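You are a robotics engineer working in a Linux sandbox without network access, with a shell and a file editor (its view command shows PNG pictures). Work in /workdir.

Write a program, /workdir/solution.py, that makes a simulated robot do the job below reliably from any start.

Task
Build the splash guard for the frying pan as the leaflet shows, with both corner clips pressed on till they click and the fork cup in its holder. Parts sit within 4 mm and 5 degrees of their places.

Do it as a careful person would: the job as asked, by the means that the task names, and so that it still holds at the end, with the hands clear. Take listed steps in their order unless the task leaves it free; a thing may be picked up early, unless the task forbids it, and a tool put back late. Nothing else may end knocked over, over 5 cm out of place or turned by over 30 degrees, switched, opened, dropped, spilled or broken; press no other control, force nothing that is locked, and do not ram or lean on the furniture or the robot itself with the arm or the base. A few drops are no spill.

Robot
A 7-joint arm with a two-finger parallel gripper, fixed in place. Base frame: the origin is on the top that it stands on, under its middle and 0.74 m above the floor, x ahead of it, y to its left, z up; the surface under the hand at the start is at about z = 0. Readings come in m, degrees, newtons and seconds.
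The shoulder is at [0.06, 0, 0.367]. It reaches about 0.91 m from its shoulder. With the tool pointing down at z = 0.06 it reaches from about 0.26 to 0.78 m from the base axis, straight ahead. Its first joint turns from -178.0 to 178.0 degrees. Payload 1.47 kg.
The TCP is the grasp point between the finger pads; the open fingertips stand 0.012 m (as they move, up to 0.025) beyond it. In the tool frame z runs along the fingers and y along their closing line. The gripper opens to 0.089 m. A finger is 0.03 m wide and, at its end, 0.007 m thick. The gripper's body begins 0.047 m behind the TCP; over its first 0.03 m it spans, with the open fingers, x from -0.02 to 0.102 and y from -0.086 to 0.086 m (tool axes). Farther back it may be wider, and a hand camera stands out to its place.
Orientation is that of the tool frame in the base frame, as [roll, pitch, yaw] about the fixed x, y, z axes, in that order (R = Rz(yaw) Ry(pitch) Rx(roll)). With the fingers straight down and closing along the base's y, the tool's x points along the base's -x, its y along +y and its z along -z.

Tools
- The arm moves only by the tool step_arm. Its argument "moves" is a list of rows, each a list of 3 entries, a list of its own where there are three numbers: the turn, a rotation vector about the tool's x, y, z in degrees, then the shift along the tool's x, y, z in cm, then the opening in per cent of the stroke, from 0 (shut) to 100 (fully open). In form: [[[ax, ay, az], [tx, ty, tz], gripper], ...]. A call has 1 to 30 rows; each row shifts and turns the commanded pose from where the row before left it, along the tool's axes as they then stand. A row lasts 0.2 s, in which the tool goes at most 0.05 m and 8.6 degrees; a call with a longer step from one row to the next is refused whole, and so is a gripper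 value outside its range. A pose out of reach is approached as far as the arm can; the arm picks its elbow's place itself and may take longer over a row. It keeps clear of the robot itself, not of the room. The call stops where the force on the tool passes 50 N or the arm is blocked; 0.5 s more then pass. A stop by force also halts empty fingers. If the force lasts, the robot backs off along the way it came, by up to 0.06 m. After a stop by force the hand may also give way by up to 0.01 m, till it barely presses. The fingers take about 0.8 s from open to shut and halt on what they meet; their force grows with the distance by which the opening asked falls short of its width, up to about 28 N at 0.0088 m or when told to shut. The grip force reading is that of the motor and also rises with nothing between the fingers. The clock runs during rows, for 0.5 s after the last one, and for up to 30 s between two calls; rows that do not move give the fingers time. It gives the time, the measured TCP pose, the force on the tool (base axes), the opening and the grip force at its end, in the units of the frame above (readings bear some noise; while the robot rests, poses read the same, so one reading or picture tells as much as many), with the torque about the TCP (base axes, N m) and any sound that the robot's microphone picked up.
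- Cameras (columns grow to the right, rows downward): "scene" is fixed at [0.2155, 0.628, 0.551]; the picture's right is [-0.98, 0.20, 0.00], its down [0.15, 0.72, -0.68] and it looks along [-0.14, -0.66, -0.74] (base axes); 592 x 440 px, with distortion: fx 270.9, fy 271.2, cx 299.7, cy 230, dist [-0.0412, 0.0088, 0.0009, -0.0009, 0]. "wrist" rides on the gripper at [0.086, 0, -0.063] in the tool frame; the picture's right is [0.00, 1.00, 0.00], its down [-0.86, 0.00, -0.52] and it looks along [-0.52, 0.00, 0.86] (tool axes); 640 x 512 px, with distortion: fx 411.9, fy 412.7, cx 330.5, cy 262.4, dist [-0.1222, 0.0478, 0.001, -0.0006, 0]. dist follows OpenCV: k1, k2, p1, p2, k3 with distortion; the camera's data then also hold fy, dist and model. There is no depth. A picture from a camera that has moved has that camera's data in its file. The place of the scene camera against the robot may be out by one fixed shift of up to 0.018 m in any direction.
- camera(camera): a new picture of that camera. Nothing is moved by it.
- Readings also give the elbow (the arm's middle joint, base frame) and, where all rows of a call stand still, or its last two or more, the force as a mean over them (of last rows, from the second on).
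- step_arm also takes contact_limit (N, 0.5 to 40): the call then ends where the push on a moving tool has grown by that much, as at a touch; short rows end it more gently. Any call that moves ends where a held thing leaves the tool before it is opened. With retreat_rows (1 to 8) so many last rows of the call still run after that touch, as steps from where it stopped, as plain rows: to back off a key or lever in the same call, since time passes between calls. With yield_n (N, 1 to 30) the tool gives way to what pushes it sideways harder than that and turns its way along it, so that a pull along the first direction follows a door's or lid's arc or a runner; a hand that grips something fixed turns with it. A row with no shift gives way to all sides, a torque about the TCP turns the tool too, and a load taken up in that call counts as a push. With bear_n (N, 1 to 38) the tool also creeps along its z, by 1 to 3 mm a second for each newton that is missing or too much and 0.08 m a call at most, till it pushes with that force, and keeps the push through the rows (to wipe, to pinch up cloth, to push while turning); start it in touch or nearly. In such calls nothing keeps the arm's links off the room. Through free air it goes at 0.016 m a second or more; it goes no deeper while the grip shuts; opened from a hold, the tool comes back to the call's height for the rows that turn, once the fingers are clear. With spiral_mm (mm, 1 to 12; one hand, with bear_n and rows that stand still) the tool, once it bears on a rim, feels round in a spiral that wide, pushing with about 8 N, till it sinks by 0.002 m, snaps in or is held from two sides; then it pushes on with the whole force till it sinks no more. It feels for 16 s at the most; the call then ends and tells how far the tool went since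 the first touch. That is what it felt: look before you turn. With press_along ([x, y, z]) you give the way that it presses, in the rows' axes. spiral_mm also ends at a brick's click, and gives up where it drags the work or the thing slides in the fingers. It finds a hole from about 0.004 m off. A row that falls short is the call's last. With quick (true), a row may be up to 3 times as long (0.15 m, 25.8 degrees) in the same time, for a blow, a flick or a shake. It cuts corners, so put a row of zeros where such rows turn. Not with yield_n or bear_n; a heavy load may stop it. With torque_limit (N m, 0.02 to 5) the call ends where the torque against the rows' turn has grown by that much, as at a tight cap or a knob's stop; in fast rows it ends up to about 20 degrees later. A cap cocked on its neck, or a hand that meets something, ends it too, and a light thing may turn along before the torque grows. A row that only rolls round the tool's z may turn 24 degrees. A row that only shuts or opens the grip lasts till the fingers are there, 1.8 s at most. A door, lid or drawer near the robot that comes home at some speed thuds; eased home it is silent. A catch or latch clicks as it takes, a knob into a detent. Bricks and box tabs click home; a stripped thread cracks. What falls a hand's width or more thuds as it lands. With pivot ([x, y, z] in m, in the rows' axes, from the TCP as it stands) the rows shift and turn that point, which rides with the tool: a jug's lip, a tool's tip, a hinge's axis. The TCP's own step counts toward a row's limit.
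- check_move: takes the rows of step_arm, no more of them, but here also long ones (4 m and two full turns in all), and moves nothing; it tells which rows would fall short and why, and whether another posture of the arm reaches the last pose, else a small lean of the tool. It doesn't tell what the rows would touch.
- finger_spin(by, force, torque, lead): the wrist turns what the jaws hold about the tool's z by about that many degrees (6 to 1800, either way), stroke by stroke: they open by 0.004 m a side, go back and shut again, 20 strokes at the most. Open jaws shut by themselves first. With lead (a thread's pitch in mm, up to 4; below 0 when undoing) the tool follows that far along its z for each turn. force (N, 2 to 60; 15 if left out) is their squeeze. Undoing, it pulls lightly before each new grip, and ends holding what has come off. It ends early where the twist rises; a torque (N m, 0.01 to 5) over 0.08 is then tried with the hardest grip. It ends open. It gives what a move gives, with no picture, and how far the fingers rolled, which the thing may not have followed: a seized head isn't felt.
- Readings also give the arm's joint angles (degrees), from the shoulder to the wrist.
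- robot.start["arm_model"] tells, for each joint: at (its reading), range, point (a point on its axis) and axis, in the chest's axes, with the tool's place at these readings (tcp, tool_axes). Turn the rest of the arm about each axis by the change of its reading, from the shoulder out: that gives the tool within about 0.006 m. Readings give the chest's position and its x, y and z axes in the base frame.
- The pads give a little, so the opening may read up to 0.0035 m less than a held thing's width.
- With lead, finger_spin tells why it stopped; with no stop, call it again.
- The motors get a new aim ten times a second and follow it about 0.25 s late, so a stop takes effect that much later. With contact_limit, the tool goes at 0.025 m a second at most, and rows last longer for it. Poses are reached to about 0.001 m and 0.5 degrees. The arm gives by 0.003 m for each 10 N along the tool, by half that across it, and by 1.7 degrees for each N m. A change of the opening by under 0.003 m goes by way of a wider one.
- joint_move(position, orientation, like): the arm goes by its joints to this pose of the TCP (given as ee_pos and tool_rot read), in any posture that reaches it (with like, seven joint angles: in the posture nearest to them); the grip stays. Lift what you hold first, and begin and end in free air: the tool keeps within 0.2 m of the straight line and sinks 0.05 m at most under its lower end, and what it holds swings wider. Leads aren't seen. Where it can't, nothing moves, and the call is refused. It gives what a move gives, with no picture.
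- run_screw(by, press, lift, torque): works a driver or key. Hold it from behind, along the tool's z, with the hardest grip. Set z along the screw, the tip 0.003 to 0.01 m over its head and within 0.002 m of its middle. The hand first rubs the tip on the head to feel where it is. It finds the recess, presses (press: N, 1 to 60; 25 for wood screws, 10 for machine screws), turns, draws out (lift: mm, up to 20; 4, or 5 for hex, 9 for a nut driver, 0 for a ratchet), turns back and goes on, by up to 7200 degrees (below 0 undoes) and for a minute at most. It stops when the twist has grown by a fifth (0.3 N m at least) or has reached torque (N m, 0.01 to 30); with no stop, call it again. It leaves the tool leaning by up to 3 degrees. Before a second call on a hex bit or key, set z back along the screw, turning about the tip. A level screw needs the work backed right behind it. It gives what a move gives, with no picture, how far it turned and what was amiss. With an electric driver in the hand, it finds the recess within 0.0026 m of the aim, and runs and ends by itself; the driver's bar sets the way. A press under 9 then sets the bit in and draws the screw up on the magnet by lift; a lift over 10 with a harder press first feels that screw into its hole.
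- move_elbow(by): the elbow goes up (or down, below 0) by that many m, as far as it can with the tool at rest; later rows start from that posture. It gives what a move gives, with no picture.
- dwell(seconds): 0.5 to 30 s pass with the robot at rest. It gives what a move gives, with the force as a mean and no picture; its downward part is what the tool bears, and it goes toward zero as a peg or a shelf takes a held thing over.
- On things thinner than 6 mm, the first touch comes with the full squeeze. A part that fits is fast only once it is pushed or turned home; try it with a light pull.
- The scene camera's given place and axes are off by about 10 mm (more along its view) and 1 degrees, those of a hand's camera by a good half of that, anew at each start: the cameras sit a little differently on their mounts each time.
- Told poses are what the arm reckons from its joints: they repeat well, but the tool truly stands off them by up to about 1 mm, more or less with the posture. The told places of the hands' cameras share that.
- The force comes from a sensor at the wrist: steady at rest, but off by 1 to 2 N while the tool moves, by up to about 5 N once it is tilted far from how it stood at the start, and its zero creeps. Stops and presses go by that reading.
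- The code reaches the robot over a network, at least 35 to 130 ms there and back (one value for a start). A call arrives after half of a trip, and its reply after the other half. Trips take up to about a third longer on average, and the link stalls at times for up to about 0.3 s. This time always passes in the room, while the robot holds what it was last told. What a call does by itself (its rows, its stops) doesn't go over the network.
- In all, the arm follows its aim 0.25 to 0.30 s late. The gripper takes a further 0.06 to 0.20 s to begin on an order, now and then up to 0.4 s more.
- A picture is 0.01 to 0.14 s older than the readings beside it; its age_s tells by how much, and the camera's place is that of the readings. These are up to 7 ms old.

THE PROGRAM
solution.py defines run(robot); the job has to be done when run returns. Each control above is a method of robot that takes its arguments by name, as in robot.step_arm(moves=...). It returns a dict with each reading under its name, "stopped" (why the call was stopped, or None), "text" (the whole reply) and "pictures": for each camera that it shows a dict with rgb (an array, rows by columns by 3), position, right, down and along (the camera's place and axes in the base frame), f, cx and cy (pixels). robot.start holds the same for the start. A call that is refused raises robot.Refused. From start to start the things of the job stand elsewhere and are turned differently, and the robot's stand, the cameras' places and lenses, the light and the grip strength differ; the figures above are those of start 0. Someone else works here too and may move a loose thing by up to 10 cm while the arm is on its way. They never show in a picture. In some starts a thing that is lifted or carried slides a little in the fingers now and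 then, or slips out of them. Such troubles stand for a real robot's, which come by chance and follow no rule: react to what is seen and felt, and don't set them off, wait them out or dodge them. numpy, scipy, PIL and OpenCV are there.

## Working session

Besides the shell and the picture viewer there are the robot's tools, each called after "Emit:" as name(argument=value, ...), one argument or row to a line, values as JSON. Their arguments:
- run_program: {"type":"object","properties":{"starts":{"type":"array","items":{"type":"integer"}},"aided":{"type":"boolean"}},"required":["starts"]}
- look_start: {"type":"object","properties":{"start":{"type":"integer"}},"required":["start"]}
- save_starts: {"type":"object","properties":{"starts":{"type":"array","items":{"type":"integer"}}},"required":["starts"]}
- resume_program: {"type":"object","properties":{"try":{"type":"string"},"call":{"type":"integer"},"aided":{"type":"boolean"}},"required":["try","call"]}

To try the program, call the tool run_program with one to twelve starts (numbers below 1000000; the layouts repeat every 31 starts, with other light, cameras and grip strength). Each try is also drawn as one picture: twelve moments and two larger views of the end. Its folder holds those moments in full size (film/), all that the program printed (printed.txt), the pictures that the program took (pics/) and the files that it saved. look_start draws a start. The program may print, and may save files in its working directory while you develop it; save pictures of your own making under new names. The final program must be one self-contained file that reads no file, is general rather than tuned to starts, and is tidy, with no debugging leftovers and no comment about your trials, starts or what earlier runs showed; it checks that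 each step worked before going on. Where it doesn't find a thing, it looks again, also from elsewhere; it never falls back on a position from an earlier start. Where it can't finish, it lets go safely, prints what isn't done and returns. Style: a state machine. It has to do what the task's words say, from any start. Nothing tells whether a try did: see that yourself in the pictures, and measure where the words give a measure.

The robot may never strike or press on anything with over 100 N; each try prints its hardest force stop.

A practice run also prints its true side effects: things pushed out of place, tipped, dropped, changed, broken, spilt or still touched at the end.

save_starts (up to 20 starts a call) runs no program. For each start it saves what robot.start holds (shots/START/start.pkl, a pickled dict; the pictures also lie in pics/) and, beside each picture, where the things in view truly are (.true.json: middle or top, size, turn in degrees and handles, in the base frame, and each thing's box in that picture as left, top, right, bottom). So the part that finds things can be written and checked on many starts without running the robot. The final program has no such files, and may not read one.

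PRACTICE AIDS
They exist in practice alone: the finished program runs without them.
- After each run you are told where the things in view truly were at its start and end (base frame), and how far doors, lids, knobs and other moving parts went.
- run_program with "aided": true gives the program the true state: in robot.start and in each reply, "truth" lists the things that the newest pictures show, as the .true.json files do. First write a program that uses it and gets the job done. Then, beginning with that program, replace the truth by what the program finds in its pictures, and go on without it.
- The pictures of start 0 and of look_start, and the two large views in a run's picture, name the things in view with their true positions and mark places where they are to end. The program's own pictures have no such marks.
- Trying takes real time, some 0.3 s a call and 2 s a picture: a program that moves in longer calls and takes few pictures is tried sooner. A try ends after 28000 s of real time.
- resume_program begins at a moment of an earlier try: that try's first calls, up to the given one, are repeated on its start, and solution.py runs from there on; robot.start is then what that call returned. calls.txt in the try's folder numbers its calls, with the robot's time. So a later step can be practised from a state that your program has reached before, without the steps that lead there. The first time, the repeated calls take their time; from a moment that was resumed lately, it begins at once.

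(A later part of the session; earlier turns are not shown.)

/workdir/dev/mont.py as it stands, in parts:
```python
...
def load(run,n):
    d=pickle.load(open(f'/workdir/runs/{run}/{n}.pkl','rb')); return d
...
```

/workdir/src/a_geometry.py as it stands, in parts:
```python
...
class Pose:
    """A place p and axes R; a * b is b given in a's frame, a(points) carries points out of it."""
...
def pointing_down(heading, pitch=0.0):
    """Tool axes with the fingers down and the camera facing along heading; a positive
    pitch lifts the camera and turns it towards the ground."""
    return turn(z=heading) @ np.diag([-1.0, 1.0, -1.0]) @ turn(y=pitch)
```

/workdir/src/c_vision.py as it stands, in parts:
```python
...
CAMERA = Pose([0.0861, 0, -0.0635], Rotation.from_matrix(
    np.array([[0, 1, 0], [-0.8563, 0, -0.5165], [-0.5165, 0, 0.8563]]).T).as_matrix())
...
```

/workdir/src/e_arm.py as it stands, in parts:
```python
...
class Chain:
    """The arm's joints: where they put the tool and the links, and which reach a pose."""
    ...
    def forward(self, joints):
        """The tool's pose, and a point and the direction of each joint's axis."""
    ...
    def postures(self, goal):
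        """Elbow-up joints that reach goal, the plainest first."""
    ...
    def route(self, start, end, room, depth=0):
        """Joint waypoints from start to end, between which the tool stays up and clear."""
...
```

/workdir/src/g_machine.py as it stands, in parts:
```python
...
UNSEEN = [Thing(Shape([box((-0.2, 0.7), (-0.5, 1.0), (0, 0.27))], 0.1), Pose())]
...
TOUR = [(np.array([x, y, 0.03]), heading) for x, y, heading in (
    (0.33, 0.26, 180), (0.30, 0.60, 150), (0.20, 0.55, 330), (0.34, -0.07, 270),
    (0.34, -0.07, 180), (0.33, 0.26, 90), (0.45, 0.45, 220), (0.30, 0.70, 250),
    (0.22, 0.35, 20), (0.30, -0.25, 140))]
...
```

```bash
cd /workdir && cat src/g_machine.py
```

```text
# ------------------------------------------------------------------------- state machine

ROSTER = {FOOT: 1, LEAFLET: 1, RACK: 1, MAT: 1, WIDE: 1, WING: 2, CUP: 1, CLIP: 2}
UNSEEN = [Thing(Shape([box((-0.2, 0.7), (-0.5, 1.0), (0, 0.27))], 0.1), Pose())]
FOOT_MIDDLE = np.array([0.0925, 0.0277, 0.03])
# Points to look at, with the camera's heading, that between them cover the counter.
TOUR = [(np.array([x, y, 0.03]), heading) for x, y, heading in (
    (0.33, 0.26, 180), (0.30, 0.60, 150), (0.20, 0.55, 330), (0.34, -0.07, 270),
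    (0.34, -0.07, 180), (0.33, 0.26, 90), (0.45, 0.45, 220), (0.30, 0.70, 250),
    (0.22, 0.35, 20), (0.30, -0.25, 140))]
RETRIES = ((0, 0), (0, 0), (0.004, 0), (-0.004, 0), (0, 0.003), (0, -0.003))
PATIENCE = 8            # setbacks that are put up with in one step


class Builder:
    """Each state is a method that does one thing, checks it and returns the next state."""

    def __init__(self, robot):
        self.arm, self.refused = Arm(robot), robot.Refused
        self.things = []        # the foot, the boards, the leaflet and the loose parts
        self.built = []         # the steps that are done
        self.clicked = set()
        self.failed = []        # poses of the hand from which something went wrong
        self.setbacks = Counter()
        self.last_seen = []     # the point near which the step's part was last, if any
        self.step = self.transfer = self.stop = self.held = None
        self.seat_at = None     # where in the foot's frame the carried part goes, if it does

    def run(self):
        state = self.survey
        while state:
            try:
                state = state()
            except (Setback, self.refused) as setback:
                print(f"{state.__name__}: {setback}")
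                self.setbacks[self.step] += 1
                if self.stop and not isinstance(setback, Mishap):
                    self.failed.append(self.stop.top)
                if state == self.give_up:
                    break
                state = self.recover if self.setbacks[self.step] <= PATIENCE else self.give_up
        undone = [step.name for step in STEPS if step not in self.built]
        print("Not done: " + ", ".join(undone) if undone else "The splash guard is built.")

    # What is known

    def loose(self, shape):
        return [thing for thing in self.things if thing.shape is shape]

    @property
    def foot(self):
        return next((thing.pose for thing in self.loose(FOOT)), None)

    def ready(self):
        return bool(self.foot and self.loose(self.step.shape))

    def known(self, but=None):
        """All that stands on the counter, but for one thing or step."""
        built = [Thing(step.shape, self.foot * step.place) for step in self.built
                 if self.foot and step is not but]
        return [thing for thing in self.things if thing is not but] + built

    def replace(self, thing, by):
        self.things = [other for other in self.things if other is not thing] + [by] * bool(by)

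    def look(self, target, heading, distance=0.42):
        """A picture of target; the things that it shows to be gone are forgotten."""
        obstacles = self.known() if self.foot and self.loose(LEAFLET) else UNSEEN
        view = self.arm.look(target, distance, heading, obstacles)
        for thing in self.things:
            if gone(thing, view, self.known(but=thing)):
                self.replace(thing, None)
        return view

    def look_round(self, target):
        """Two pictures of target, from the left and from the right."""
        return [self.look(target, bearing(target - SHOULDER) + aside, 0.4) for aside in (120, 240)]

    def look_across(self, panel):
        """A picture of a panel's face, from the side that the hand turns to the least."""
        facing = bearing(-self.arm.tool.R[:, 0])
        return self.look(panel.p, facing + wrap(panel.yaw + 90 - facing, 180), 0.38)

    def sighted(self):
        """The pose of the part under the hand, if it still stands about as planned."""
        thing = self.transfer.thing
        seen = from_over(Thing(thing.shape, self.stop.pose), self.arm.view(), self.known(but=thing))
        if not seen or length(seen.pose.p - self.stop.pose.p) > 0.008:
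            self.replace(thing, None)
            raise Mishap(f"{self.step.name} is not where it was")
        return seen.pose

    def find_missing(self, views):
        def missing(shape):
            return ROSTER[shape] - len(self.loose(shape)) - sum(
                step.shape is shape for step in self.built)

        for shape in ROSTER:
            while missing(shape) > 0:
                found = FINDERS[shape](views, self.known())
                if not found or missing(found.shape) <= 0:
                    break
                self.things.append(found)

    def follow_foot(self, views, held=()):
        """Fits the foot anew, if the pictures show enough of it."""
        foot, = self.loose(FOOT)
        others = self.known(but=foot) + list(held)
        if sum(len(view.outline(FOOT, foot.pose, others)[0]) for view in views) > 150:
            self.replace(foot, believed(FOOT, *best_fit(FOOT, [foot.pose], views, FLAT / 8, others),
                                        0.5))
            if not self.foot:
                raise Setback("the foot is not where it was")

    def at_place(self, step, views):
        """The step's part as it stands at its place, and whether it is seated there."""
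        part = self.foot and near_place(step.shape, self.foot * step.place, views,
                                        self.known(but=step))
        if not part:
            return None, False
        off = (self.foot * step.place).inverse() * part.pose
        angle = off.tilt if step.shape is CUP else length(turn_of(off.R))
        return part, length(off.p[:2]) < 0.004 and abs(off.p[2]) < 0.006 and angle < 4

    def holding(self):
        return (self.held is not None and self.arm.opening == 0
                and abs(self.arm.width / HANDLING[self.held.shape].width - 1) < 0.6
                and abs(self.arm.width - HANDLING[self.held.shape].width) < 0.004)

    def check_hold(self):
        if not self.holding():
            raise Mishap(f"{self.step.name} has slipped out of the fingers")

    # Moves that several states share

    def rise(self, height):
        self.arm.line(self.arm.aim.at_height(max(height, self.arm.aim.p[2])))

    def lower(self, goal, force):
        """Lowers the tool a little past goal, till it touches; gives its height over goal."""
        self.arm.line(goal.shifted(-0.006 * UP), contact_limit=force)
        if "snap" in str(self.arm.reading.get("heard")):
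            self.clicked.add(self.step)
        return self.arm.tool.p[2] - goal.p[2]

    def let_go(self):
        self.arm.set_opening(HANDLING[self.held.shape].opening)
        self.held = None
        self.rise(self.stop.top.p[2])

    def put_down(self, stop):
        """Sets the held part down at a stop that the hand is over, and lets go."""
        goal = stop.pose * self.held.pose.inverse()
        self.stop, self.last_seen = stop, [stop.pose.p]
        self.arm.move(goal.at_height(self.arm.aim.p[2]))
        self.lower(goal, 4)
        self.let_go()

    # The states

    def survey(self):
        """Finds the foot, calibrates the camera on it and finds the other things."""
        self.rise(0.35)
        self.arm.mount, views = Pose(), []
        for target, heading in TOUR:
            views.append(self.arm.look(target, 0.48, heading, UNSEEN))
            foot = find_foot(views[-1:], [])
            if foot:
                break
        else:
            raise Setback("the foot is nowhere to be seen")
        middle = foot.pose(FOOT_MIDDLE)
        for target, heading in [(middle, 100), *TOUR[1:3], (middle, 0), (middle, 270), *TOUR[3:5]]:
            views.append(self.arm.look(target, 0.44, heading, UNSEEN))
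        pose, mount = calibrate(level(*foot.pose.p[:2], 0, foot.pose.yaw), views)
        if support(FOOT, pose, views) < SURE:
            raise Setback("the pictures of the foot do not agree")
        self.arm.mount, self.things = mount, [Thing(FOOT, pose)]
        self.find_missing(views)
        return self.choose

    def choose(self):
        """Takes up the leaflet's next step; after a setback, with a new look round."""
        self.transfer = self.stop = None
        self.step = next((step for step in STEPS if step not in self.built), None)
        if self.setbacks[self.step] >= PATIENCE:
            return self.give_up
        if not self.step:
            return self.inspect
        return self.examine if self.ready() and not self.setbacks[self.step] else self.search

    def search(self):
        """Looks for the step's part at its place, then where it was last, then all over."""
        self.arm.set_opening(STROKE)
        views = self.look_round(self.foot(self.step.place.p)) if self.foot else []
        part, seated = self.at_place(self.step, views)
        if part:
            return self.accept(part, seated)
        near = [thing.pose.p for thing in self.loose(self.step.shape)][:1] or self.last_seen
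        for point in near + [target for target, _ in TOUR]:
            views = views[-2:] + self.look_round(point)
            self.find_missing(views)
            if self.ready():
                return self.examine
        raise Setback(f"{self.step.name} is nowhere to be seen")

    def accept(self, part, seated):
        """The state that follows once the step's part has been seen at its place."""
        off = (self.foot * self.step.place).inverse() * part.pose
        if part.shape is CLIP and not (seated and self.step in self.clicked) and (
                length(off.p[:2]) < 0.005 and off.p[2] < 0.012 and off.tilt < 15):
            return self.press
        if seated:
            self.built.append(self.step)
            self.last_seen = []
            return self.choose
        self.setbacks[self.step] += 1
        self.things = [thing for thing in self.things if thing.shape is not part.shape] + [part]
        return self.plan if self.setbacks[self.step] < PATIENCE else self.give_up

    def examine(self):
        """Looks where a panel stands along its slot, or which end of a lying cup is open."""
        shape, first = self.loose(self.step.shape)[0]
        if shape in PANELS:
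            view = self.look_across(first)
            for panel in self.loose(shape):
                self.replace(panel, face_on(panel, view, self.known(but=panel)))
        elif shape is CUP and first.tilt > 45:
            views = [self.look(first.p, bearing(first.R[:, 2]) + end, 0.36) for end in (0, 180)]
            for cup in self.loose(CUP):
                self.replace(cup, Thing(CUP, mouth_first(cup.pose, views)))
        if not self.ready():
            raise Mishap(f"{self.step.name} is not where it was")
        return self.plan

    def plan(self):
        """Chooses the part, the grip and, if it cannot go there at once, a stop on the way."""
        place = self.foot * self.step.place
        planners = [(Planner(self.arm, self.known(but=thing), self.failed), thing)
                    for thing in self.loose(self.step.shape)]
        direct = list(filter(None, (planner.direct(thing, place) for planner, thing in planners)))
        detours = filter(None, (planner.detour(thing, place) for planner, thing in planners))
        self.transfer = min(direct or detours, key=lambda transfer: transfer.cost, default=None)
        if not self.transfer:
            raise Setback(f"there is no grip that brings {self.step.name} to its place")
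        self.seat_at = self.foot.inverse() * self.transfer.place.pose if direct else None
        return self.approach

    def approach(self):
        """Goes over the part and looks whether it still stands as planned."""
        thing, grip, self.stop = self.transfer[:3]
        how, self.last_seen = HANDLING[thing.shape], [thing.pose.p]
        self.arm.travel(self.stop.joints, self.known())
        self.arm.opening = how.opening
        hover = min((self.stop.pose * grip).p[2] + how.hover, self.stop.top.p[2])
        self.arm.move(self.stop.top.at_height(hover))
        self.stop = self.stop._replace(pose=self.sighted())
        self.transfer = self.transfer._replace(pick=self.stop)
        return self.grip

    def grip(self):
        """Goes down round the part and, if it is still there, shuts the fingers on it."""
        thing, grip = self.transfer[:2]
        goal = self.stop.pose * grip
        self.arm.line(goal, contact_limit=4)
        if thing.shape not in PANELS:
            self.sighted()
        self.replace(thing, None)
        if length(self.arm.tool.p - goal.p) > 0.004:
            raise Setback("the hand met something on its way down")
        self.arm.set_opening(0)
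        self.held = Thing(thing.shape, Pose(self.arm.tool.local(self.stop.pose.p) * [1, 0, 1],
                                            grip.R.T))
        if not self.holding():
            raise Setback(f"the fingers shut to {self.arm.width} m, not on {self.step.name}")
        return self.carry

    def carry(self):
        """Lifts the part straight up and takes it over the place where it is put down."""
        self.arm.line(self.arm.aim.at_height(self.stop.top.p[2]), 0.1)
        self.check_hold()
        self.stop = self.transfer.place
        self.arm.travel(self.stop.joints, self.known(), self.held)
        self.check_hold()
        return self.seat if self.seat_at else self.park

    def park(self):
        """Sets the part down on a free spot, to be gripped anew."""
        self.held = in_hand(self.held, self.arm.view())
        self.put_down(self.stop)
        self.setbacks[self.step] += 1
        return self.choose

    def seat(self):
        """Lowers the part into its place till it bears there; a clip, till it clicks."""
        shape, clear = self.held.shape, self.arm.aim.p[2]
        for x, y in RETRIES[:1] if shape in PANELS else RETRIES:
            view = self.arm.view()
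            self.check_hold()
            if shape not in PANELS:
                self.held = in_hand(self.held, view)
            self.follow_foot([view], [Thing(shape, view.tool * self.held.pose)])
            place = self.foot * self.seat_at * Pose([x, y, 0])
            goal, self.last_seen = place * self.held.pose.inverse(), [place.p]
            past_wide = self.foot.R[:, 0] * (0.005 if shape is WING else 0)
            self.arm.move(goal.at_height(clear).shifted(past_wide))
            if shape is not WING or not self.arm.line(goal.shifted(0.062 * UP), contact_limit=5):
                gap = self.lower(goal, 10 if shape is CLIP else 5)
                if shape is CLIP and self.step not in self.clicked and gap < 0.008:
                    gap = self.lower(goal, 20)
                self.check_hold()
                if -0.005 < gap < (0.022 if shape in PANELS else 0.008):
                    self.let_go()
                    return self.check
            self.check_hold()
            self.rise(clear)
        raise Setback(f"{self.step.name} does not go into its place")

    def check(self):
        """Looks whether the part that was let go of sits in its place; in doubt, twice more."""
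        place, self.stop = self.foot * self.step.place, None
        views = [self.look_across(place) if self.step.shape in PANELS else self.arm.view()]
        part, seated = self.at_place(self.step, views)
        if not seated:
            part, seated = self.at_place(self.step, views + self.look_round(place.p))
        if not part:
            raise Setback(f"{self.step.name} is not seen in its place")
        return self.accept(part, seated)

    def press(self):
        """Presses a clip that sits on its corner home, with the fingers shut."""
        place = self.foot * self.step.place
        planner = Planner(self.arm, self.known(), self.failed)
        grip, self.stop = min(
            ((grip, stop) for pitch in (0, 15, 30)
             for grip in [Pose([0, 0, CLIP_HEIGHT / 2], pointing_down(0, pitch))
                          * Pose([0, 0, -tip_reach(0)])]
             for stop in planner.stops_at(CLIP, place, grip)),
            key=lambda option: option[1].cost, default=(None, None))
        if not grip:
            raise Setback(f"{self.step.name} cannot be reached")
        self.arm.travel(self.stop.joints, self.known())
        self.arm.set_opening(0)
        gap = self.lower(self.stop.pose * grip, 25)
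        self.rise(self.stop.top.p[2])
        self.arm.set_opening(HANDLING[CLIP].opening)
        self.last_seen = [place.p]
        if gap > 0.002:
            raise Setback(f"{self.step.name} does not go home")
        self.clicked.add(self.step)
        return self.check

    def inspect(self):
        """Looks at the finished guard from three sides and measures each part's place."""
        self.arm.set_opening(STROKE)
        middle = self.foot(FOOT_MIDDLE + 0.07 * UP)
        views = [self.look(middle, bearing(middle - SHOULDER) + aside, 0.4)
                 for aside in (270, 180, 90)]
        self.follow_foot(views)
        astray = [step for step in STEPS if not self.at_place(step, views)[1]]
        self.built = [step for step in STEPS if step not in astray]
        if any(step.shape in PANELS for step in astray):
            return self.give_up
        if astray:
            raise Setback(f"{astray[0].name} is not in its place")
        return None

    def recover(self):
        """Frees the hand: puts back what it holds, or else opens and rises."""
        if self.holding():
            self.rise(self.transfer.pick.top.p[2])
            self.arm.travel(self.transfer.pick.joints, self.known(), self.held)
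            self.put_down(self.transfer.pick)
        elif self.stop:
            if self.held:
                self.last_seen = [(self.last_seen[0] + self.arm.tool.at_height(0).p) / 2]
            self.held = None
            self.arm.set_opening(max(self.arm.opening, self.arm.width + 0.012,
                                     HANDLING[self.step.shape].opening))
            self.rise(self.stop.top.p[2])
        return self.choose if self.step or self.things else self.survey

    def give_up(self):
        """Lowers what the hand still holds till it rests, lets go and rises."""
        if self.holding():
            self.arm.line(self.arm.aim.at_height(0.02), contact_limit=3)
            self.arm.set_opening(HANDLING[self.held.shape].opening)
        elif self.arm.opening == 0:
            self.arm.set_opening(self.arm.width + 0.012)
        self.rise(0.33)


def run(robot):
    Builder(robot).run()
```

```bash
cd /workdir && cat dev/harness.py dev/lg.py dev/off.py dev/t3.py dev/t10.py dev/t6.py; ls runs/014_start22 runs/014_start21; cat runs/014_start22/printed.txt
```

```text
# ---- development harness
import pickle, time, traceback
np.set_printoptions(legacy='1.25',precision=3, suppress=True, linewidth=200)
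LOG = {"n": 0, "truth": [], "views": []}
_view = Arm.view
def view_logged(self):
    robot = self.robot
    class Spy:
        def __getattr__(s, k): return getattr(robot, k)
        def camera(s, **k):
            r = robot.camera(**k); LOG["reply"] = r; return r
    self.robot = Spy()
    try: v = _view(self)
    finally: self.robot = robot
    r = LOG["reply"]; LOG["truth"] = r.get("truth", []); v.name = "v%02d" % LOG["n"]; LOG["n"] += 1
    pic = dict(r["pictures"]["wrist"])
    pickle.dump({"pictures": {"wrist": pic}, "truth": LOG["truth"], "skew": self.skew, "mount": (self.mount.p, self.mount.R), "tag": LOG.get("state"), "things": [(KEYS[t.shape], t.pose.p, t.pose.R) for t in LOG["b"].things], "built": [STEPS.index(t) for t in LOG["b"].built], "step": STEPS.index(LOG["b"].step) if LOG["b"].step else None,
                 "arm": {k: x for k, x in self.reading.items() if k not in ("pictures", "truth")}}, open(v.name + ".pkl", "wb"))
    return v
Arm.view = view_logged

NAMES={FOOT:'splash guard foot',RACK:'slotted panel board',MAT:'teal clip board',LEAFLET:'splash guard leaflet',WIDE:'wide guard panel',WING:'guard wing',CLIP:'corner clip',CUP:'fork cup'}
KEYS={FOOT:'FOOT',RACK:'RACK',MAT:'MAT',LEAFLET:'LEAFLET',WIDE:'WIDE',WING:'WING',CLIP:'CLIP',CUP:'CUP'}
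def log(*a):
    with open('log.txt','a') as f: print(*a,file=f)
def terr(shape,pose):
    T=[t for t in LOG['truth'] if t['name']==NAMES[shape]]
    if not T or pose is None: return ''
    c=pose([.0925,.0277,.033]) if shape is FOOT else pose.p
    t=min(T,key=lambda t:length(np.array(t['centre'])-c)); e=(np.array(t['centre'])-c)*1000
    return 'true-est[%.1f %.1f %.1f] tilt %.0f/%d'%(*e,pose.tilt,t['tilt'])
def traced(name):
    f=getattr(Builder,name)
    def g(self):
        LOG['state']=name; LOG['b']=self; r=self.arm.reading
        log('%6.1f %-8s v%02d'%(r['clock'],name,LOG['n']),self.step.name if self.step else '')
        try: out=f(self)
        except Exception as e:
            log('   !!',type(e).__name__,e,self.arm.reading['ee_pos'],self.arm.width); 
            if not isinstance(e,(Setback,self.refused)): log(traceback.format_exc())
            raise
        if name=='survey': log('   mount',self.arm.mount.p*1000,turn_of(self.arm.mount.R),'skew',self.arm.skew*1000,[NAMES[t.shape].split()[-2 if t.shape in(RACK,MAT) else -1] for t in self.things])
        if name=='plan' and self.transfer:
            t=self.transfer; ln=lambda st:round(angle_between(st.top.R[:,2],-UP))
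            log('   from',t.pick.pose.p,'tilt',round(t.pick.pose.tilt),'to',t.place.pose.p,'lean',ln(t.pick),ln(t.place),'cost',round(t.cost),'' if self.seat_at else 'PARK')
        if name=='grip': log('   width',self.arm.width,'held',(self.held.pose.p-self.transfer.grip.inverse().p)*1000)
        return out
    g.__name__=name; setattr(Builder,name,g)
for _n in 'survey search examine plan approach grip carry park seat check press inspect recover give_up'.split(): traced(_n)
_lower=Builder.lower
def lower(self,goal,force):
    gap=_lower(self,goal,force); r=self.arm.reading
    log('   lower gap %.1f'%(gap*1000),'xy',(self.arm.tool.p-goal.p)[:2]*1000,'F',r['ft_force'],r.get('heard',''),(r['stopped'] or 'no stop')[:45]); return gap
Builder.lower=lower
_ff=Builder.follow_foot
def follow_foot(self,views,held=()):
    old=self.foot; _ff(self,views,held)
    log('   foot',(self.foot.p-old.p)[:2]*1000,round(self.foot.yaw-old.yaw,2),terr(FOOT,self.foot),*['| held %s %s %s'%(((self.held.pose.p-self.transfer.grip.inverse().p)*1000).round(1),turn_of(self.held.pose.R@self.transfer.grip.R).round(1),terr(*h)) for h in held])
Builder.follow_foot=follow_foot
_ap=Builder.at_place
def at_place(self,step,views):
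    part,ok=_ap(self,step,views)
    if part:
        off=(self.foot*step.place).inverse()*part.pose
        log('   at_place',step.name,ok,off.p*1000,turn_of(off.R).round(1),'%.2f'%support(step.shape,part.pose,views,self.known(but=step)),terr(*part))
    else: log('   at_place',step.name,'none')
    return part,ok
Builder.at_place=at_place
_gone=gone
def gone(thing,view,others):
    g=_gone(thing,view,others)
    if g: log('   GONE',view.name,NAMES[thing.shape],thing.pose.p,terr(*thing))
    return g
for _s,_f in list(FINDERS.items()):
    def _g(views,known,_f=_f,_s=_s):
        t=_f(views,known)
        if LOG['state']!='survey' or not t: log('   find',NAMES[_s],None if not t else (NAMES[t.shape],t.pose.p,round(t.pose.tilt),round(support(*t,views,known),2),terr(*t)))
        return t
    FINDERS[_s]=_g
_fo=from_over
def from_over(thing,view,others):
    t=_fo(thing,view,others)
    log('   over',view.name,*((((t.pose.p-thing.pose.p)*1000).round(1),'%.2f'%support(*t,[view],others),terr(*t)) if t else ('NONE',terr(*thing)))); return t
_fc=face_on
def face_on(thing,view,others):
    t=_fc(thing,view,others)
    log('   face',view.name,*((((t.pose.p-thing.pose.p)*1000).round(1),'%.2f'%support(*t,[view],others),terr(*t)) if t else ('NONE',terr(*thing)))); return t
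import sys,glob,re
# prints the noteworthy lines of logs
for d in sorted(glob.glob('/workdir/runs/%s_start*'%sys.argv[1])):
    L=open(d+'/log.txt').read().split('\n'); print('==',d.split('/')[-1],L[1][:60])
    state=''
    for i,l in enumerate(L):
        if re.match(r'\s*\d+\.\d ',l): state=l.strip(); continue
        m=re.search(r'true-est\[(\S+) (\S+) (\S+)\]',l); bad=False
        if m and 'held' not in l: bad=max(abs(float(x)) for x in m.groups()[:2])>2.5 or abs(float(m.group(3)))>4
        m2=re.search(r'held .*true-est\[(\S+) (\S+) (\S+)\]',l)
        if m2: bad=max(abs(float(x)) for x in m2.groups()[:2])>2.5 or abs(float(m2.group(3)))>10
        g=re.search(r'lower gap (\S+)',l)
        if g and abs(float(g.group(1)))>(11 if 'panel' in state or 'wing' in state else 3): bad=True
        sp=re.search(r'\] (0\.\d\d) true',l)
        if sp and 'held' not in l and float(sp.group(1))<0.66: bad=True
        if ('search' in state and l.endswith('none')): continue
        if bad or any(k in l for k in ('!!','NONE','False','none','GONE','PARK','Traceback','find ')): print(state[:40],'|',l.strip()[:170])
import pickle,glob,os,time,sys
for f in sorted(glob.glob('/workdir/src/[a-y]_*.py')): exec(compile(open(f).read(),f,'exec'))
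np.set_printoptions(precision=2,suppress=True,linewidth=200)
def ld(run,n,mount=Pose(),skew=np.zeros(3)):
    d=pickle.load(open(f'/workdir/runs/{run}/{n}.pkl','rb')); p=d['pictures']['wrist']; skew=d.get('skew',skew)
    if mount is None: mount=Pose(*d['mount'])
    told=Pose(p['position']-skew,Rotation.from_matrix(np.array([p['right'],p['down'],p['along']]).T).as_matrix())
    v=View(p,told,mount,d['arm']['gripper_width']); v.rgb=p['rgb']; v.truth=d.get('truth',[]); v.name=n; v.tag=d.get('tag'); v.arm=d['arm']; v.run=run
    v.things=[Thing(globals()[k],Pose(p,R)) for k,p,R in d.get('things',[])]; v.built=[STEPS[i] for i in d.get('built',[])]; v.step=None if d.get('step') is None else STEPS[d['step']]
    v.foot=next((t.pose for t in v.things if t.shape is FOOT),None); v.known=v.things+[Thing(t.shape,v.foot*t.place) for t in v.built if v.foot]
    return v
def tr(views,name):
    out={}
    for v in views:
        for t in v.truth:
            if t['name']==name: out[tuple(t['centre'])]=t
    return list(out.values())
def overlay(v,items,scale=1.5,gamma=.7,others=()):
    im=cv2.resize((255*(v.rgb[:,:,::-1]/255.)**gamma).astype(np.uint8),None,fx=scale,fy=scale,interpolation=cv2.INTER_CUBIC)
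    for shape,pose in items:
        if pose is None: continue
        P,px,n=v.outline(shape,pose,others)
        if len(P)==0: continue
        ok=v.nearest_edges(px,n,1.5)[1]
        for q,o in zip(np.round((px+.5)*scale-.5).astype(int),ok): cv2.circle(im,(int(q[0]),int(q[1])),1,(0,255,0) if o else (255,0,255),-1)
    cv2.putText(im,v.name,(5,25),0,.8,(0,255,255),2)
    return im
def tile(ims,cols,out='/workdir/pics/o.png'):
    ims=list(ims)
    while len(ims)%cols: ims.append(ims[0]*0)
    cv2.imwrite(out,np.vstack([np.hstack(ims[i:i+cols]) for i in range(0,len(ims),cols)]))
exec(open('/workdir/dev/off.py').read())
import json
def world(s):
    T={}
    for f in glob.glob(f'/workdir/shots/{s}/pics/*.true.json'):
        d=json.load(open(f)); d=d if isinstance(d,list) else d.get('things',d)
        for t in d: T[(t['name'],tuple(t['centre']))]=t
    for f in glob.glob(f'/workdir/runs/0[01][08]_start{s}/[sv]0*.pkl')+glob.glob(f'/workdir/runs/008_start{s}/s[12].pkl'):
        for t in pickle.load(open(f,'rb'))['truth']: T[(t['name'],tuple(t['centre']))]=t
    K=[]
    for t in T.values():
        n=t['name']; x,y,z=t['centre']; yaw=t['yaw']
        if 'foot' in n: foot=level(x,y,0,yaw-90)*Pose([-.0925,-.0277,0]); K.append(Thing(FOOT,foot))
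        elif 'wide' in n: K.append(Thing(WIDE,level(x,y,z,yaw)))
        elif 'wing' in n: K.append(Thing(WING,level(x,y,z,yaw+180)))
        elif 'cup' in n: K.append(Thing(CUP,Pose([x,y,z],turn(z=180)@LYING) if t['tilt']>45 else level(x,y,z,0)))
        elif n=='corner clip': K.append(Thing(CLIP,level(x,y,z,yaw)))
        elif 'slotted' in n: K.append(Thing(RACK,level(x,y,0,yaw-90)))
        elif 'teal' in n: K.append(Thing(MAT,level(x,y,0,yaw-90)))
        elif 'leaflet' in n: K.append(Thing(LEAFLET,level(x,y,0,yaw-90)*Pose([.096,0,0])))
    return foot,K
class A: pass
if __name__=='__main__':
  for s in sys.argv[1:]:
    st=pickle.load(open(f'/workdir/shots/{s}/start.pkl','rb')); arm=A(); arm.chain=Chain(st); arm.joints=np.array([40,-10,0,120,0,60,40.])
    foot,K=world(s); built=[]; out=[]
    for step in STEPS:
        place=foot*step.place
        for hop in range(3):
            t0=time.time(); loose=[t for t in K if t.shape is step.shape]
            opts=[Planner(arm,[k for k in K if k is not t]+built,[]).direct(t,place) for t in loose]
            tr_=min(filter(None,opts),key=lambda t:t.cost,default=None); det=False
            if not tr_: tr_=Planner(arm,[k for k in K if k is not loose[0]]+built,[]).detour(loose[0],place); det=True
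            if not tr_: out.append('NONE'); break
            K=[k for k in K if k is not tr_.thing]; load=Thing(step.shape,tr_.grip.inverse())
            try:
                n0=len(arm.chain.route(arm.joints,tr_.pick.joints,lambda q:arm.chain.room(q,.089,K+built+[tr_.thing])))
                n1=len(arm.chain.route(tr_.pick.joints,tr_.place.joints,lambda q:arm.chain.room(q,HANDLING[step.shape].width,K+built,load)))
            except Setback as e: n0=n1='X'
            arm.joints=tr_.place.joints
            ln=lambda st:angle_between(st.top.R[:,2],-UP)
            out.append('%sc%.0f(%.0f,%.0f)r%s%s %.0fs'%('PARK%s '%tr_.place.pose.p[:2] if det else '',tr_.cost,ln(tr_.pick),ln(tr_.place),n0,n1,time.time()-t0))
            if not det: break
            K.append(Thing(step.shape,tr_.place.pose))
        built.append(Thing(step.shape,place))
    print(s,' | '.join(out),flush=True)
exec(open('/workdir/dev/off.py').read())
run,n=sys.argv[1].split(':'); v=ld(run,n,None); s=run.split('start')[1]
class A: pass
st=pickle.load(open(f'/workdir/shots/{int(s)%31}/start.pkl','rb')); arm=A(); arm.chain=ch=Chain(st); arm.joints=np.array(v.arm['joint angles'])
step=v.step; place=v.foot*step.place; print(step.name,place.p,place.yaw)
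KEY={FOOT:'FOOT',RACK:'RACK',MAT:'MAT',LEAFLET:'LEAFLET',WIDE:'WIDE',WING:'WING',CLIP:'CLIP',CUP:'CUP'}
print([(KEY[t.shape],t.pose.p,round(t.pose.yaw)) for t in v.known])
for thing in [t for t in v.things if t.shape is step.shape]:
    P=Planner(arm,[k for k in v.known if k is not thing],[])
    for pitch in HANDLING[step.shape].pitches[:9]:
        for g in grips(step.shape,pitch):
            print(thing.pose.p,pitch,'pick',[round(s.cost) for s in P.stops_at(step.shape,thing.pose,g)],'put',[round(s.cost) for s in P.stops_at(step.shape,place,g)])
    t=P.direct(thing,place); print('direct',t and t.cost); t=t or P.detour(thing,place); print(t and t.place.pose.p,P.free_spots())
exec(open('/workdir/dev/off.py').read())
ims=[]
for a in sys.argv[1:]:
    run,n=a.split(':'); v=ld(run,n,None); ims.append(overlay(v,[t for t in v.known if t.shape in (CLIP,CUP,WING,WIDE)],.8))
    tool=v.tool; w=v.arm['gripper_width']; print(a,v.tag,tool.p,'head %.0f lean %.0f'%(bearing(-tool.R[:,0]),angle_between(tool.R[:,2],-UP)),v.arm['joint angles'])
    for name,B in (('hand',hand_balls(w)),('fing',finger_balls(w))):
        P=placed(tool,B); d=np.array([t.shape.distance(t.pose.local(P[:,:3]))-P[:,3] for t in v.known if t.shape is not CLIP]); i=np.unravel_index(d.argmin(),d.shape); print('  ',name,'%.1f'%(d.min()*1000),B[i[1]])
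tile(ims,min(3,len(ims)))
runs/014_start21:
calls.txt
film
film.png
log.txt
pics
printed.txt
solution.py
v00.pkl
v01.pkl
v02.pkl
v03.pkl
v04.pkl
v05.pkl
v06.pkl
v07.pkl
v08.pkl
v09.pkl
v10.pkl
v11.pkl
v12.pkl
v13.pkl
v14.pkl
v15.pkl
v16.pkl
v17.pkl
v18.pkl
v19.pkl
v20.pkl
v21.pkl
v22.pkl
v23.pkl
v24.pkl
v25.pkl
v26.pkl
v27.pkl
v28.pkl
v29.pkl
v30.pkl
v31.pkl
v32.pkl
v33.pkl
v34.pkl
v35.pkl
v36.pkl
v37.pkl
v38.pkl
v39.pkl
v40.pkl
v41.pkl
v42.pkl
v43.pkl
v44.pkl
v45.pkl
v46.pkl
v47.pkl
v48.pkl
v49.pkl
v50.pkl
v51.pkl

runs/014_start22:
calls.txt
film
film.png
log.txt
pics
printed.txt
solution.py
survey: there is no free way for the arm
survey: there is no free way for the arm
survey: there is no free way for the arm
survey: there is no free way for the arm
survey: there is no free way for the arm
survey: there is no free way for the arm
survey: there is no free way for the arm
survey: there is no free way for the arm
survey: there is no free way for the arm
Not done: the wide panel, the wing by the holder, the other wing, the clip by the holder, the other clip, the fork cup
```

```bash
cd /workdir && cat > dev/t11.py <<'EOF'
exec(open('/workdir/dev/off.py').read())
class A: pass
for s in sys.argv[1:]:
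    st=pickle.load(open(f'/workdir/shots/{s}/start.pkl','rb')); ch=Chain(st); q0=np.array(st['joint angles'])
    target,heading=TOUR[0]; distance=.48
    def room(q): return ch.room(q,.089,UNSEEN)
    print(s,'start',q0,ch.forward(q0)[0].p,'room %.3f'%room(q0))
    for aside, pitch in itertools.product((0, 25, -25, 50, -50, 90, -90, 180),(10, 0, 25, -15, 45)):
        R = pointing_down(heading + aside, pitch)
        goal = Pose(target - R @ CAMERA([0, 0, distance]), R)
        js=[j for j in ch.postures(goal) if goal.p[2]>.24 and room(j)>.02]
        if js:
            print(' goal',goal.p,js[0]); 
            path=np.linspace(q0,js[0],15)
            if len(sys.argv)==2:
                for q in path: print('   ',q,ch.forward(q)[0].p,'%.3f'%room(q))
            try: print(' route',len(ch.route(q0,js[0],room)))
            except Setback as e: print(' X',e)
            break
EOF
python3 dev/t11.py 22; python3 dev/t11.py $(seq 0 30) | grep -v goal | paste - -
```

```text
22 start [-96.  -52.1  65.8 124.4  46.3  85.4 133. ] [ 0.46 -0.06  0.34] room 0.066
 goal [0.43 0.26 0.4 ] [ 38.47 -11.7   -0.41 119.56  -6.91  64.39  40.62]
    [-96.  -52.1  65.8 124.4  46.3  85.4 133. ] [ 0.46 -0.06  0.34] 0.066
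    [-86.4  -49.21  61.07 124.05  42.5   83.9  126.4 ] [ 0.46 -0.03  0.37] 0.089
    [-76.79 -46.33  56.34 123.71  38.7   82.4  119.8 ] [0.46 0.   0.4 ] 0.067
    [-67.19 -43.44  51.61 123.36  34.9   80.9  113.2 ] [0.45 0.03 0.42] 0.035
    [-57.58 -40.56  46.88 123.02  31.1   79.4  106.61] [0.45 0.05 0.43] 0.010
    [-47.98 -37.67  42.15 122.67  27.3   77.9  100.01] [0.45 0.07 0.45] -0.003
    [-38.37 -34.78  37.43 122.33  23.5   76.39  93.41] [0.44 0.09 0.46] -0.002
    [-28.77 -31.9   32.7  121.98  19.69  74.89  86.81] [0.44 0.1  0.46] 0.009
    [-19.16 -29.01  27.97 121.64  15.89  73.39  80.21] [0.44 0.12 0.46] 0.027
    [ -9.56 -26.13  23.24 121.29  12.09  71.89  73.61] [0.44 0.14 0.46] 0.051
    [  0.05 -23.24  18.51 120.95   8.29  70.39  67.02] [0.44 0.16 0.45] 0.074
    [  9.65 -20.35  13.78 120.6    4.49  68.89  60.42] [0.44 0.18 0.44] 0.093
    [ 19.26 -17.47   9.05 120.25   0.69  67.39  53.82] [0.44 0.21 0.43] 0.110
    [ 28.86 -14.58   4.32 119.91  -3.11  65.89  47.22] [0.43 0.23 0.42] 0.122
    [ 38.47 -11.7   -0.41 119.56  -6.91  64.39  40.62] [0.43 0.26 0.4 ] 0.121
 X there is no free way for the arm
0 start [  95.   -34.8  -63.9  126.2  -32.2   73.6 -134. ] [0.44 0.13 0.34] room 0.063	 route 1
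1 start [  46.5   -8.5    6.1  128.5    1.    60.  -127.9] [0.31 0.33 0.31] room 0.036	 route 1
2 start [  38.9    8.1    6.7  121.    -1.2   50.9 -133.7] [0.4  0.34 0.25] room -0.029	 route 1
3 start [  88.3  -33.3  -69.6  132.2  -34.5   65.2 -141.6] [0.46 0.08 0.29] room 0.012	 route 1
4 start [  55.3  -11.8  -22.9  129.2   -5.1   61.9 -144.5] [0.41 0.21 0.32] room 0.046	 route 1
5 start [  29.3    3.8    9.3  114.7   -0.7   61.5 -141.1] [0.44 0.3  0.31] room 0.037	 route 1
6 start [ -61.3   37.2   85.1  119.8  -42.2   63.8 -135.6] [0.52 0.11 0.25] room -0.025	 route 3
7 start [  64.8    1.5    6.9  117.    -0.2   61.5 -108.1] [0.21 0.45 0.32] room 0.040	 route 1
8 start [ 77.6  -4.5   5.6 135.2   0.5  49.2 -97.2] [0.11 0.41 0.25] room -0.025	 route 1
9 start [  90.6  -28.9  -70.4  133.7  -31.4   60.8 -140.9] [0.45 0.1  0.28] room -0.001	 route 1
10 start [  87.4  -44.   -58.6  129.2  -37.2   80.1 -134.7] [0.43 0.08 0.35] room 0.074	 route 1
11 start [ 78.1   3.5   5.2 120.3  -0.4  56.4 -96.5] [0.12 0.47 0.28] room 0.006	 route 1
12 start [  28.8    4.2    9.5  115.6   -0.8   60.3 -141.3] [0.44 0.3  0.31] room 0.029	 route 1
13 start [-95.9 -52.5  73.  130.8  51.2  77.2 132. ] [ 0.46 -0.05  0.28] room 0.005	 X there is no free way for the arm
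14 start [  70.    -2.5    6.   133.5    0.4   48.9 -104.2] [0.16 0.41 0.25] room -0.028	 route 1
15 start [  72.8  -30.8  -44.7  134.2  -22.5   70.4 -139.5] [0.4  0.13 0.34] room 0.066	 route 1
16 start [  59.1    3.9    6.3  122.8   -0.6   53.2 -114.4] [0.26 0.43 0.27] room -0.010	 route 1
17 start [  69.7  -41.3  -43.6  136.7  -27.8   77.4 -139.3] [0.38 0.08 0.36] room 0.080	 route 1
18 start [ 77.2   3.5   5.9 110.3  -0.3  66.3 -96.8] [0.12 0.49 0.34] room 0.065	 route 1
19 start [ 75.5  -7.6   6.2 129.3   1.   58.3 -98.8] [0.12 0.42 0.3 ] room 0.026	 route 1
20 start [ 86.3  -0.5   5.7 128.1   0.1  52.4 -88. ] [0.04 0.44 0.27] room -0.011	 route 1
21 start [  58.3   -9.8    6.3  123.2    1.2   66.6 -116. ] [0.24 0.38 0.35] room 0.075	 route 1
22 start [-96.  -52.1  65.8 124.4  46.3  85.4 133. ] [ 0.46 -0.06  0.34] room 0.066	 X there is no free way for the arm
23 start [ -76.    43.1   88.4  119.4  -47.6   67.8 -145.9] [0.53 0.   0.25] room -0.023	 route 3
24 start [  55.8  -32.7  -22.8  145.   -13.3   66.2 -138.2] [0.34 0.16 0.32] room 0.047	 route 1
25 start [  22.     2.5   12.2  127.9   -0.8   49.7 -145.4] [0.43 0.25 0.25] room -0.029	 route 1
26 start [  57.1  -36.8  -27.   146.9  -17.1   67.7 -138.4] [0.34 0.13 0.32] room 0.045	 route 1
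27 start [  88.6  -32.3  -70.   132.6  -33.9   64.  -141.7] [0.46 0.08 0.29] room 0.009	 route 1
28 start [ -69.    30.5   90.2  124.4  -35.6   61.1 -139.7] [0.5  0.11 0.26] room -0.015	 route 3
29 start [  86.6  -33.8  -74.4  134.6  -37.6   61.5 -144.6] [0.46 0.04 0.26] room -0.015	 route 1
30 start [  63.8    4.3    6.2  121.9   -0.6   53.8 -109.6] [0.22 0.44 0.27] room -0.008	 route 1
```

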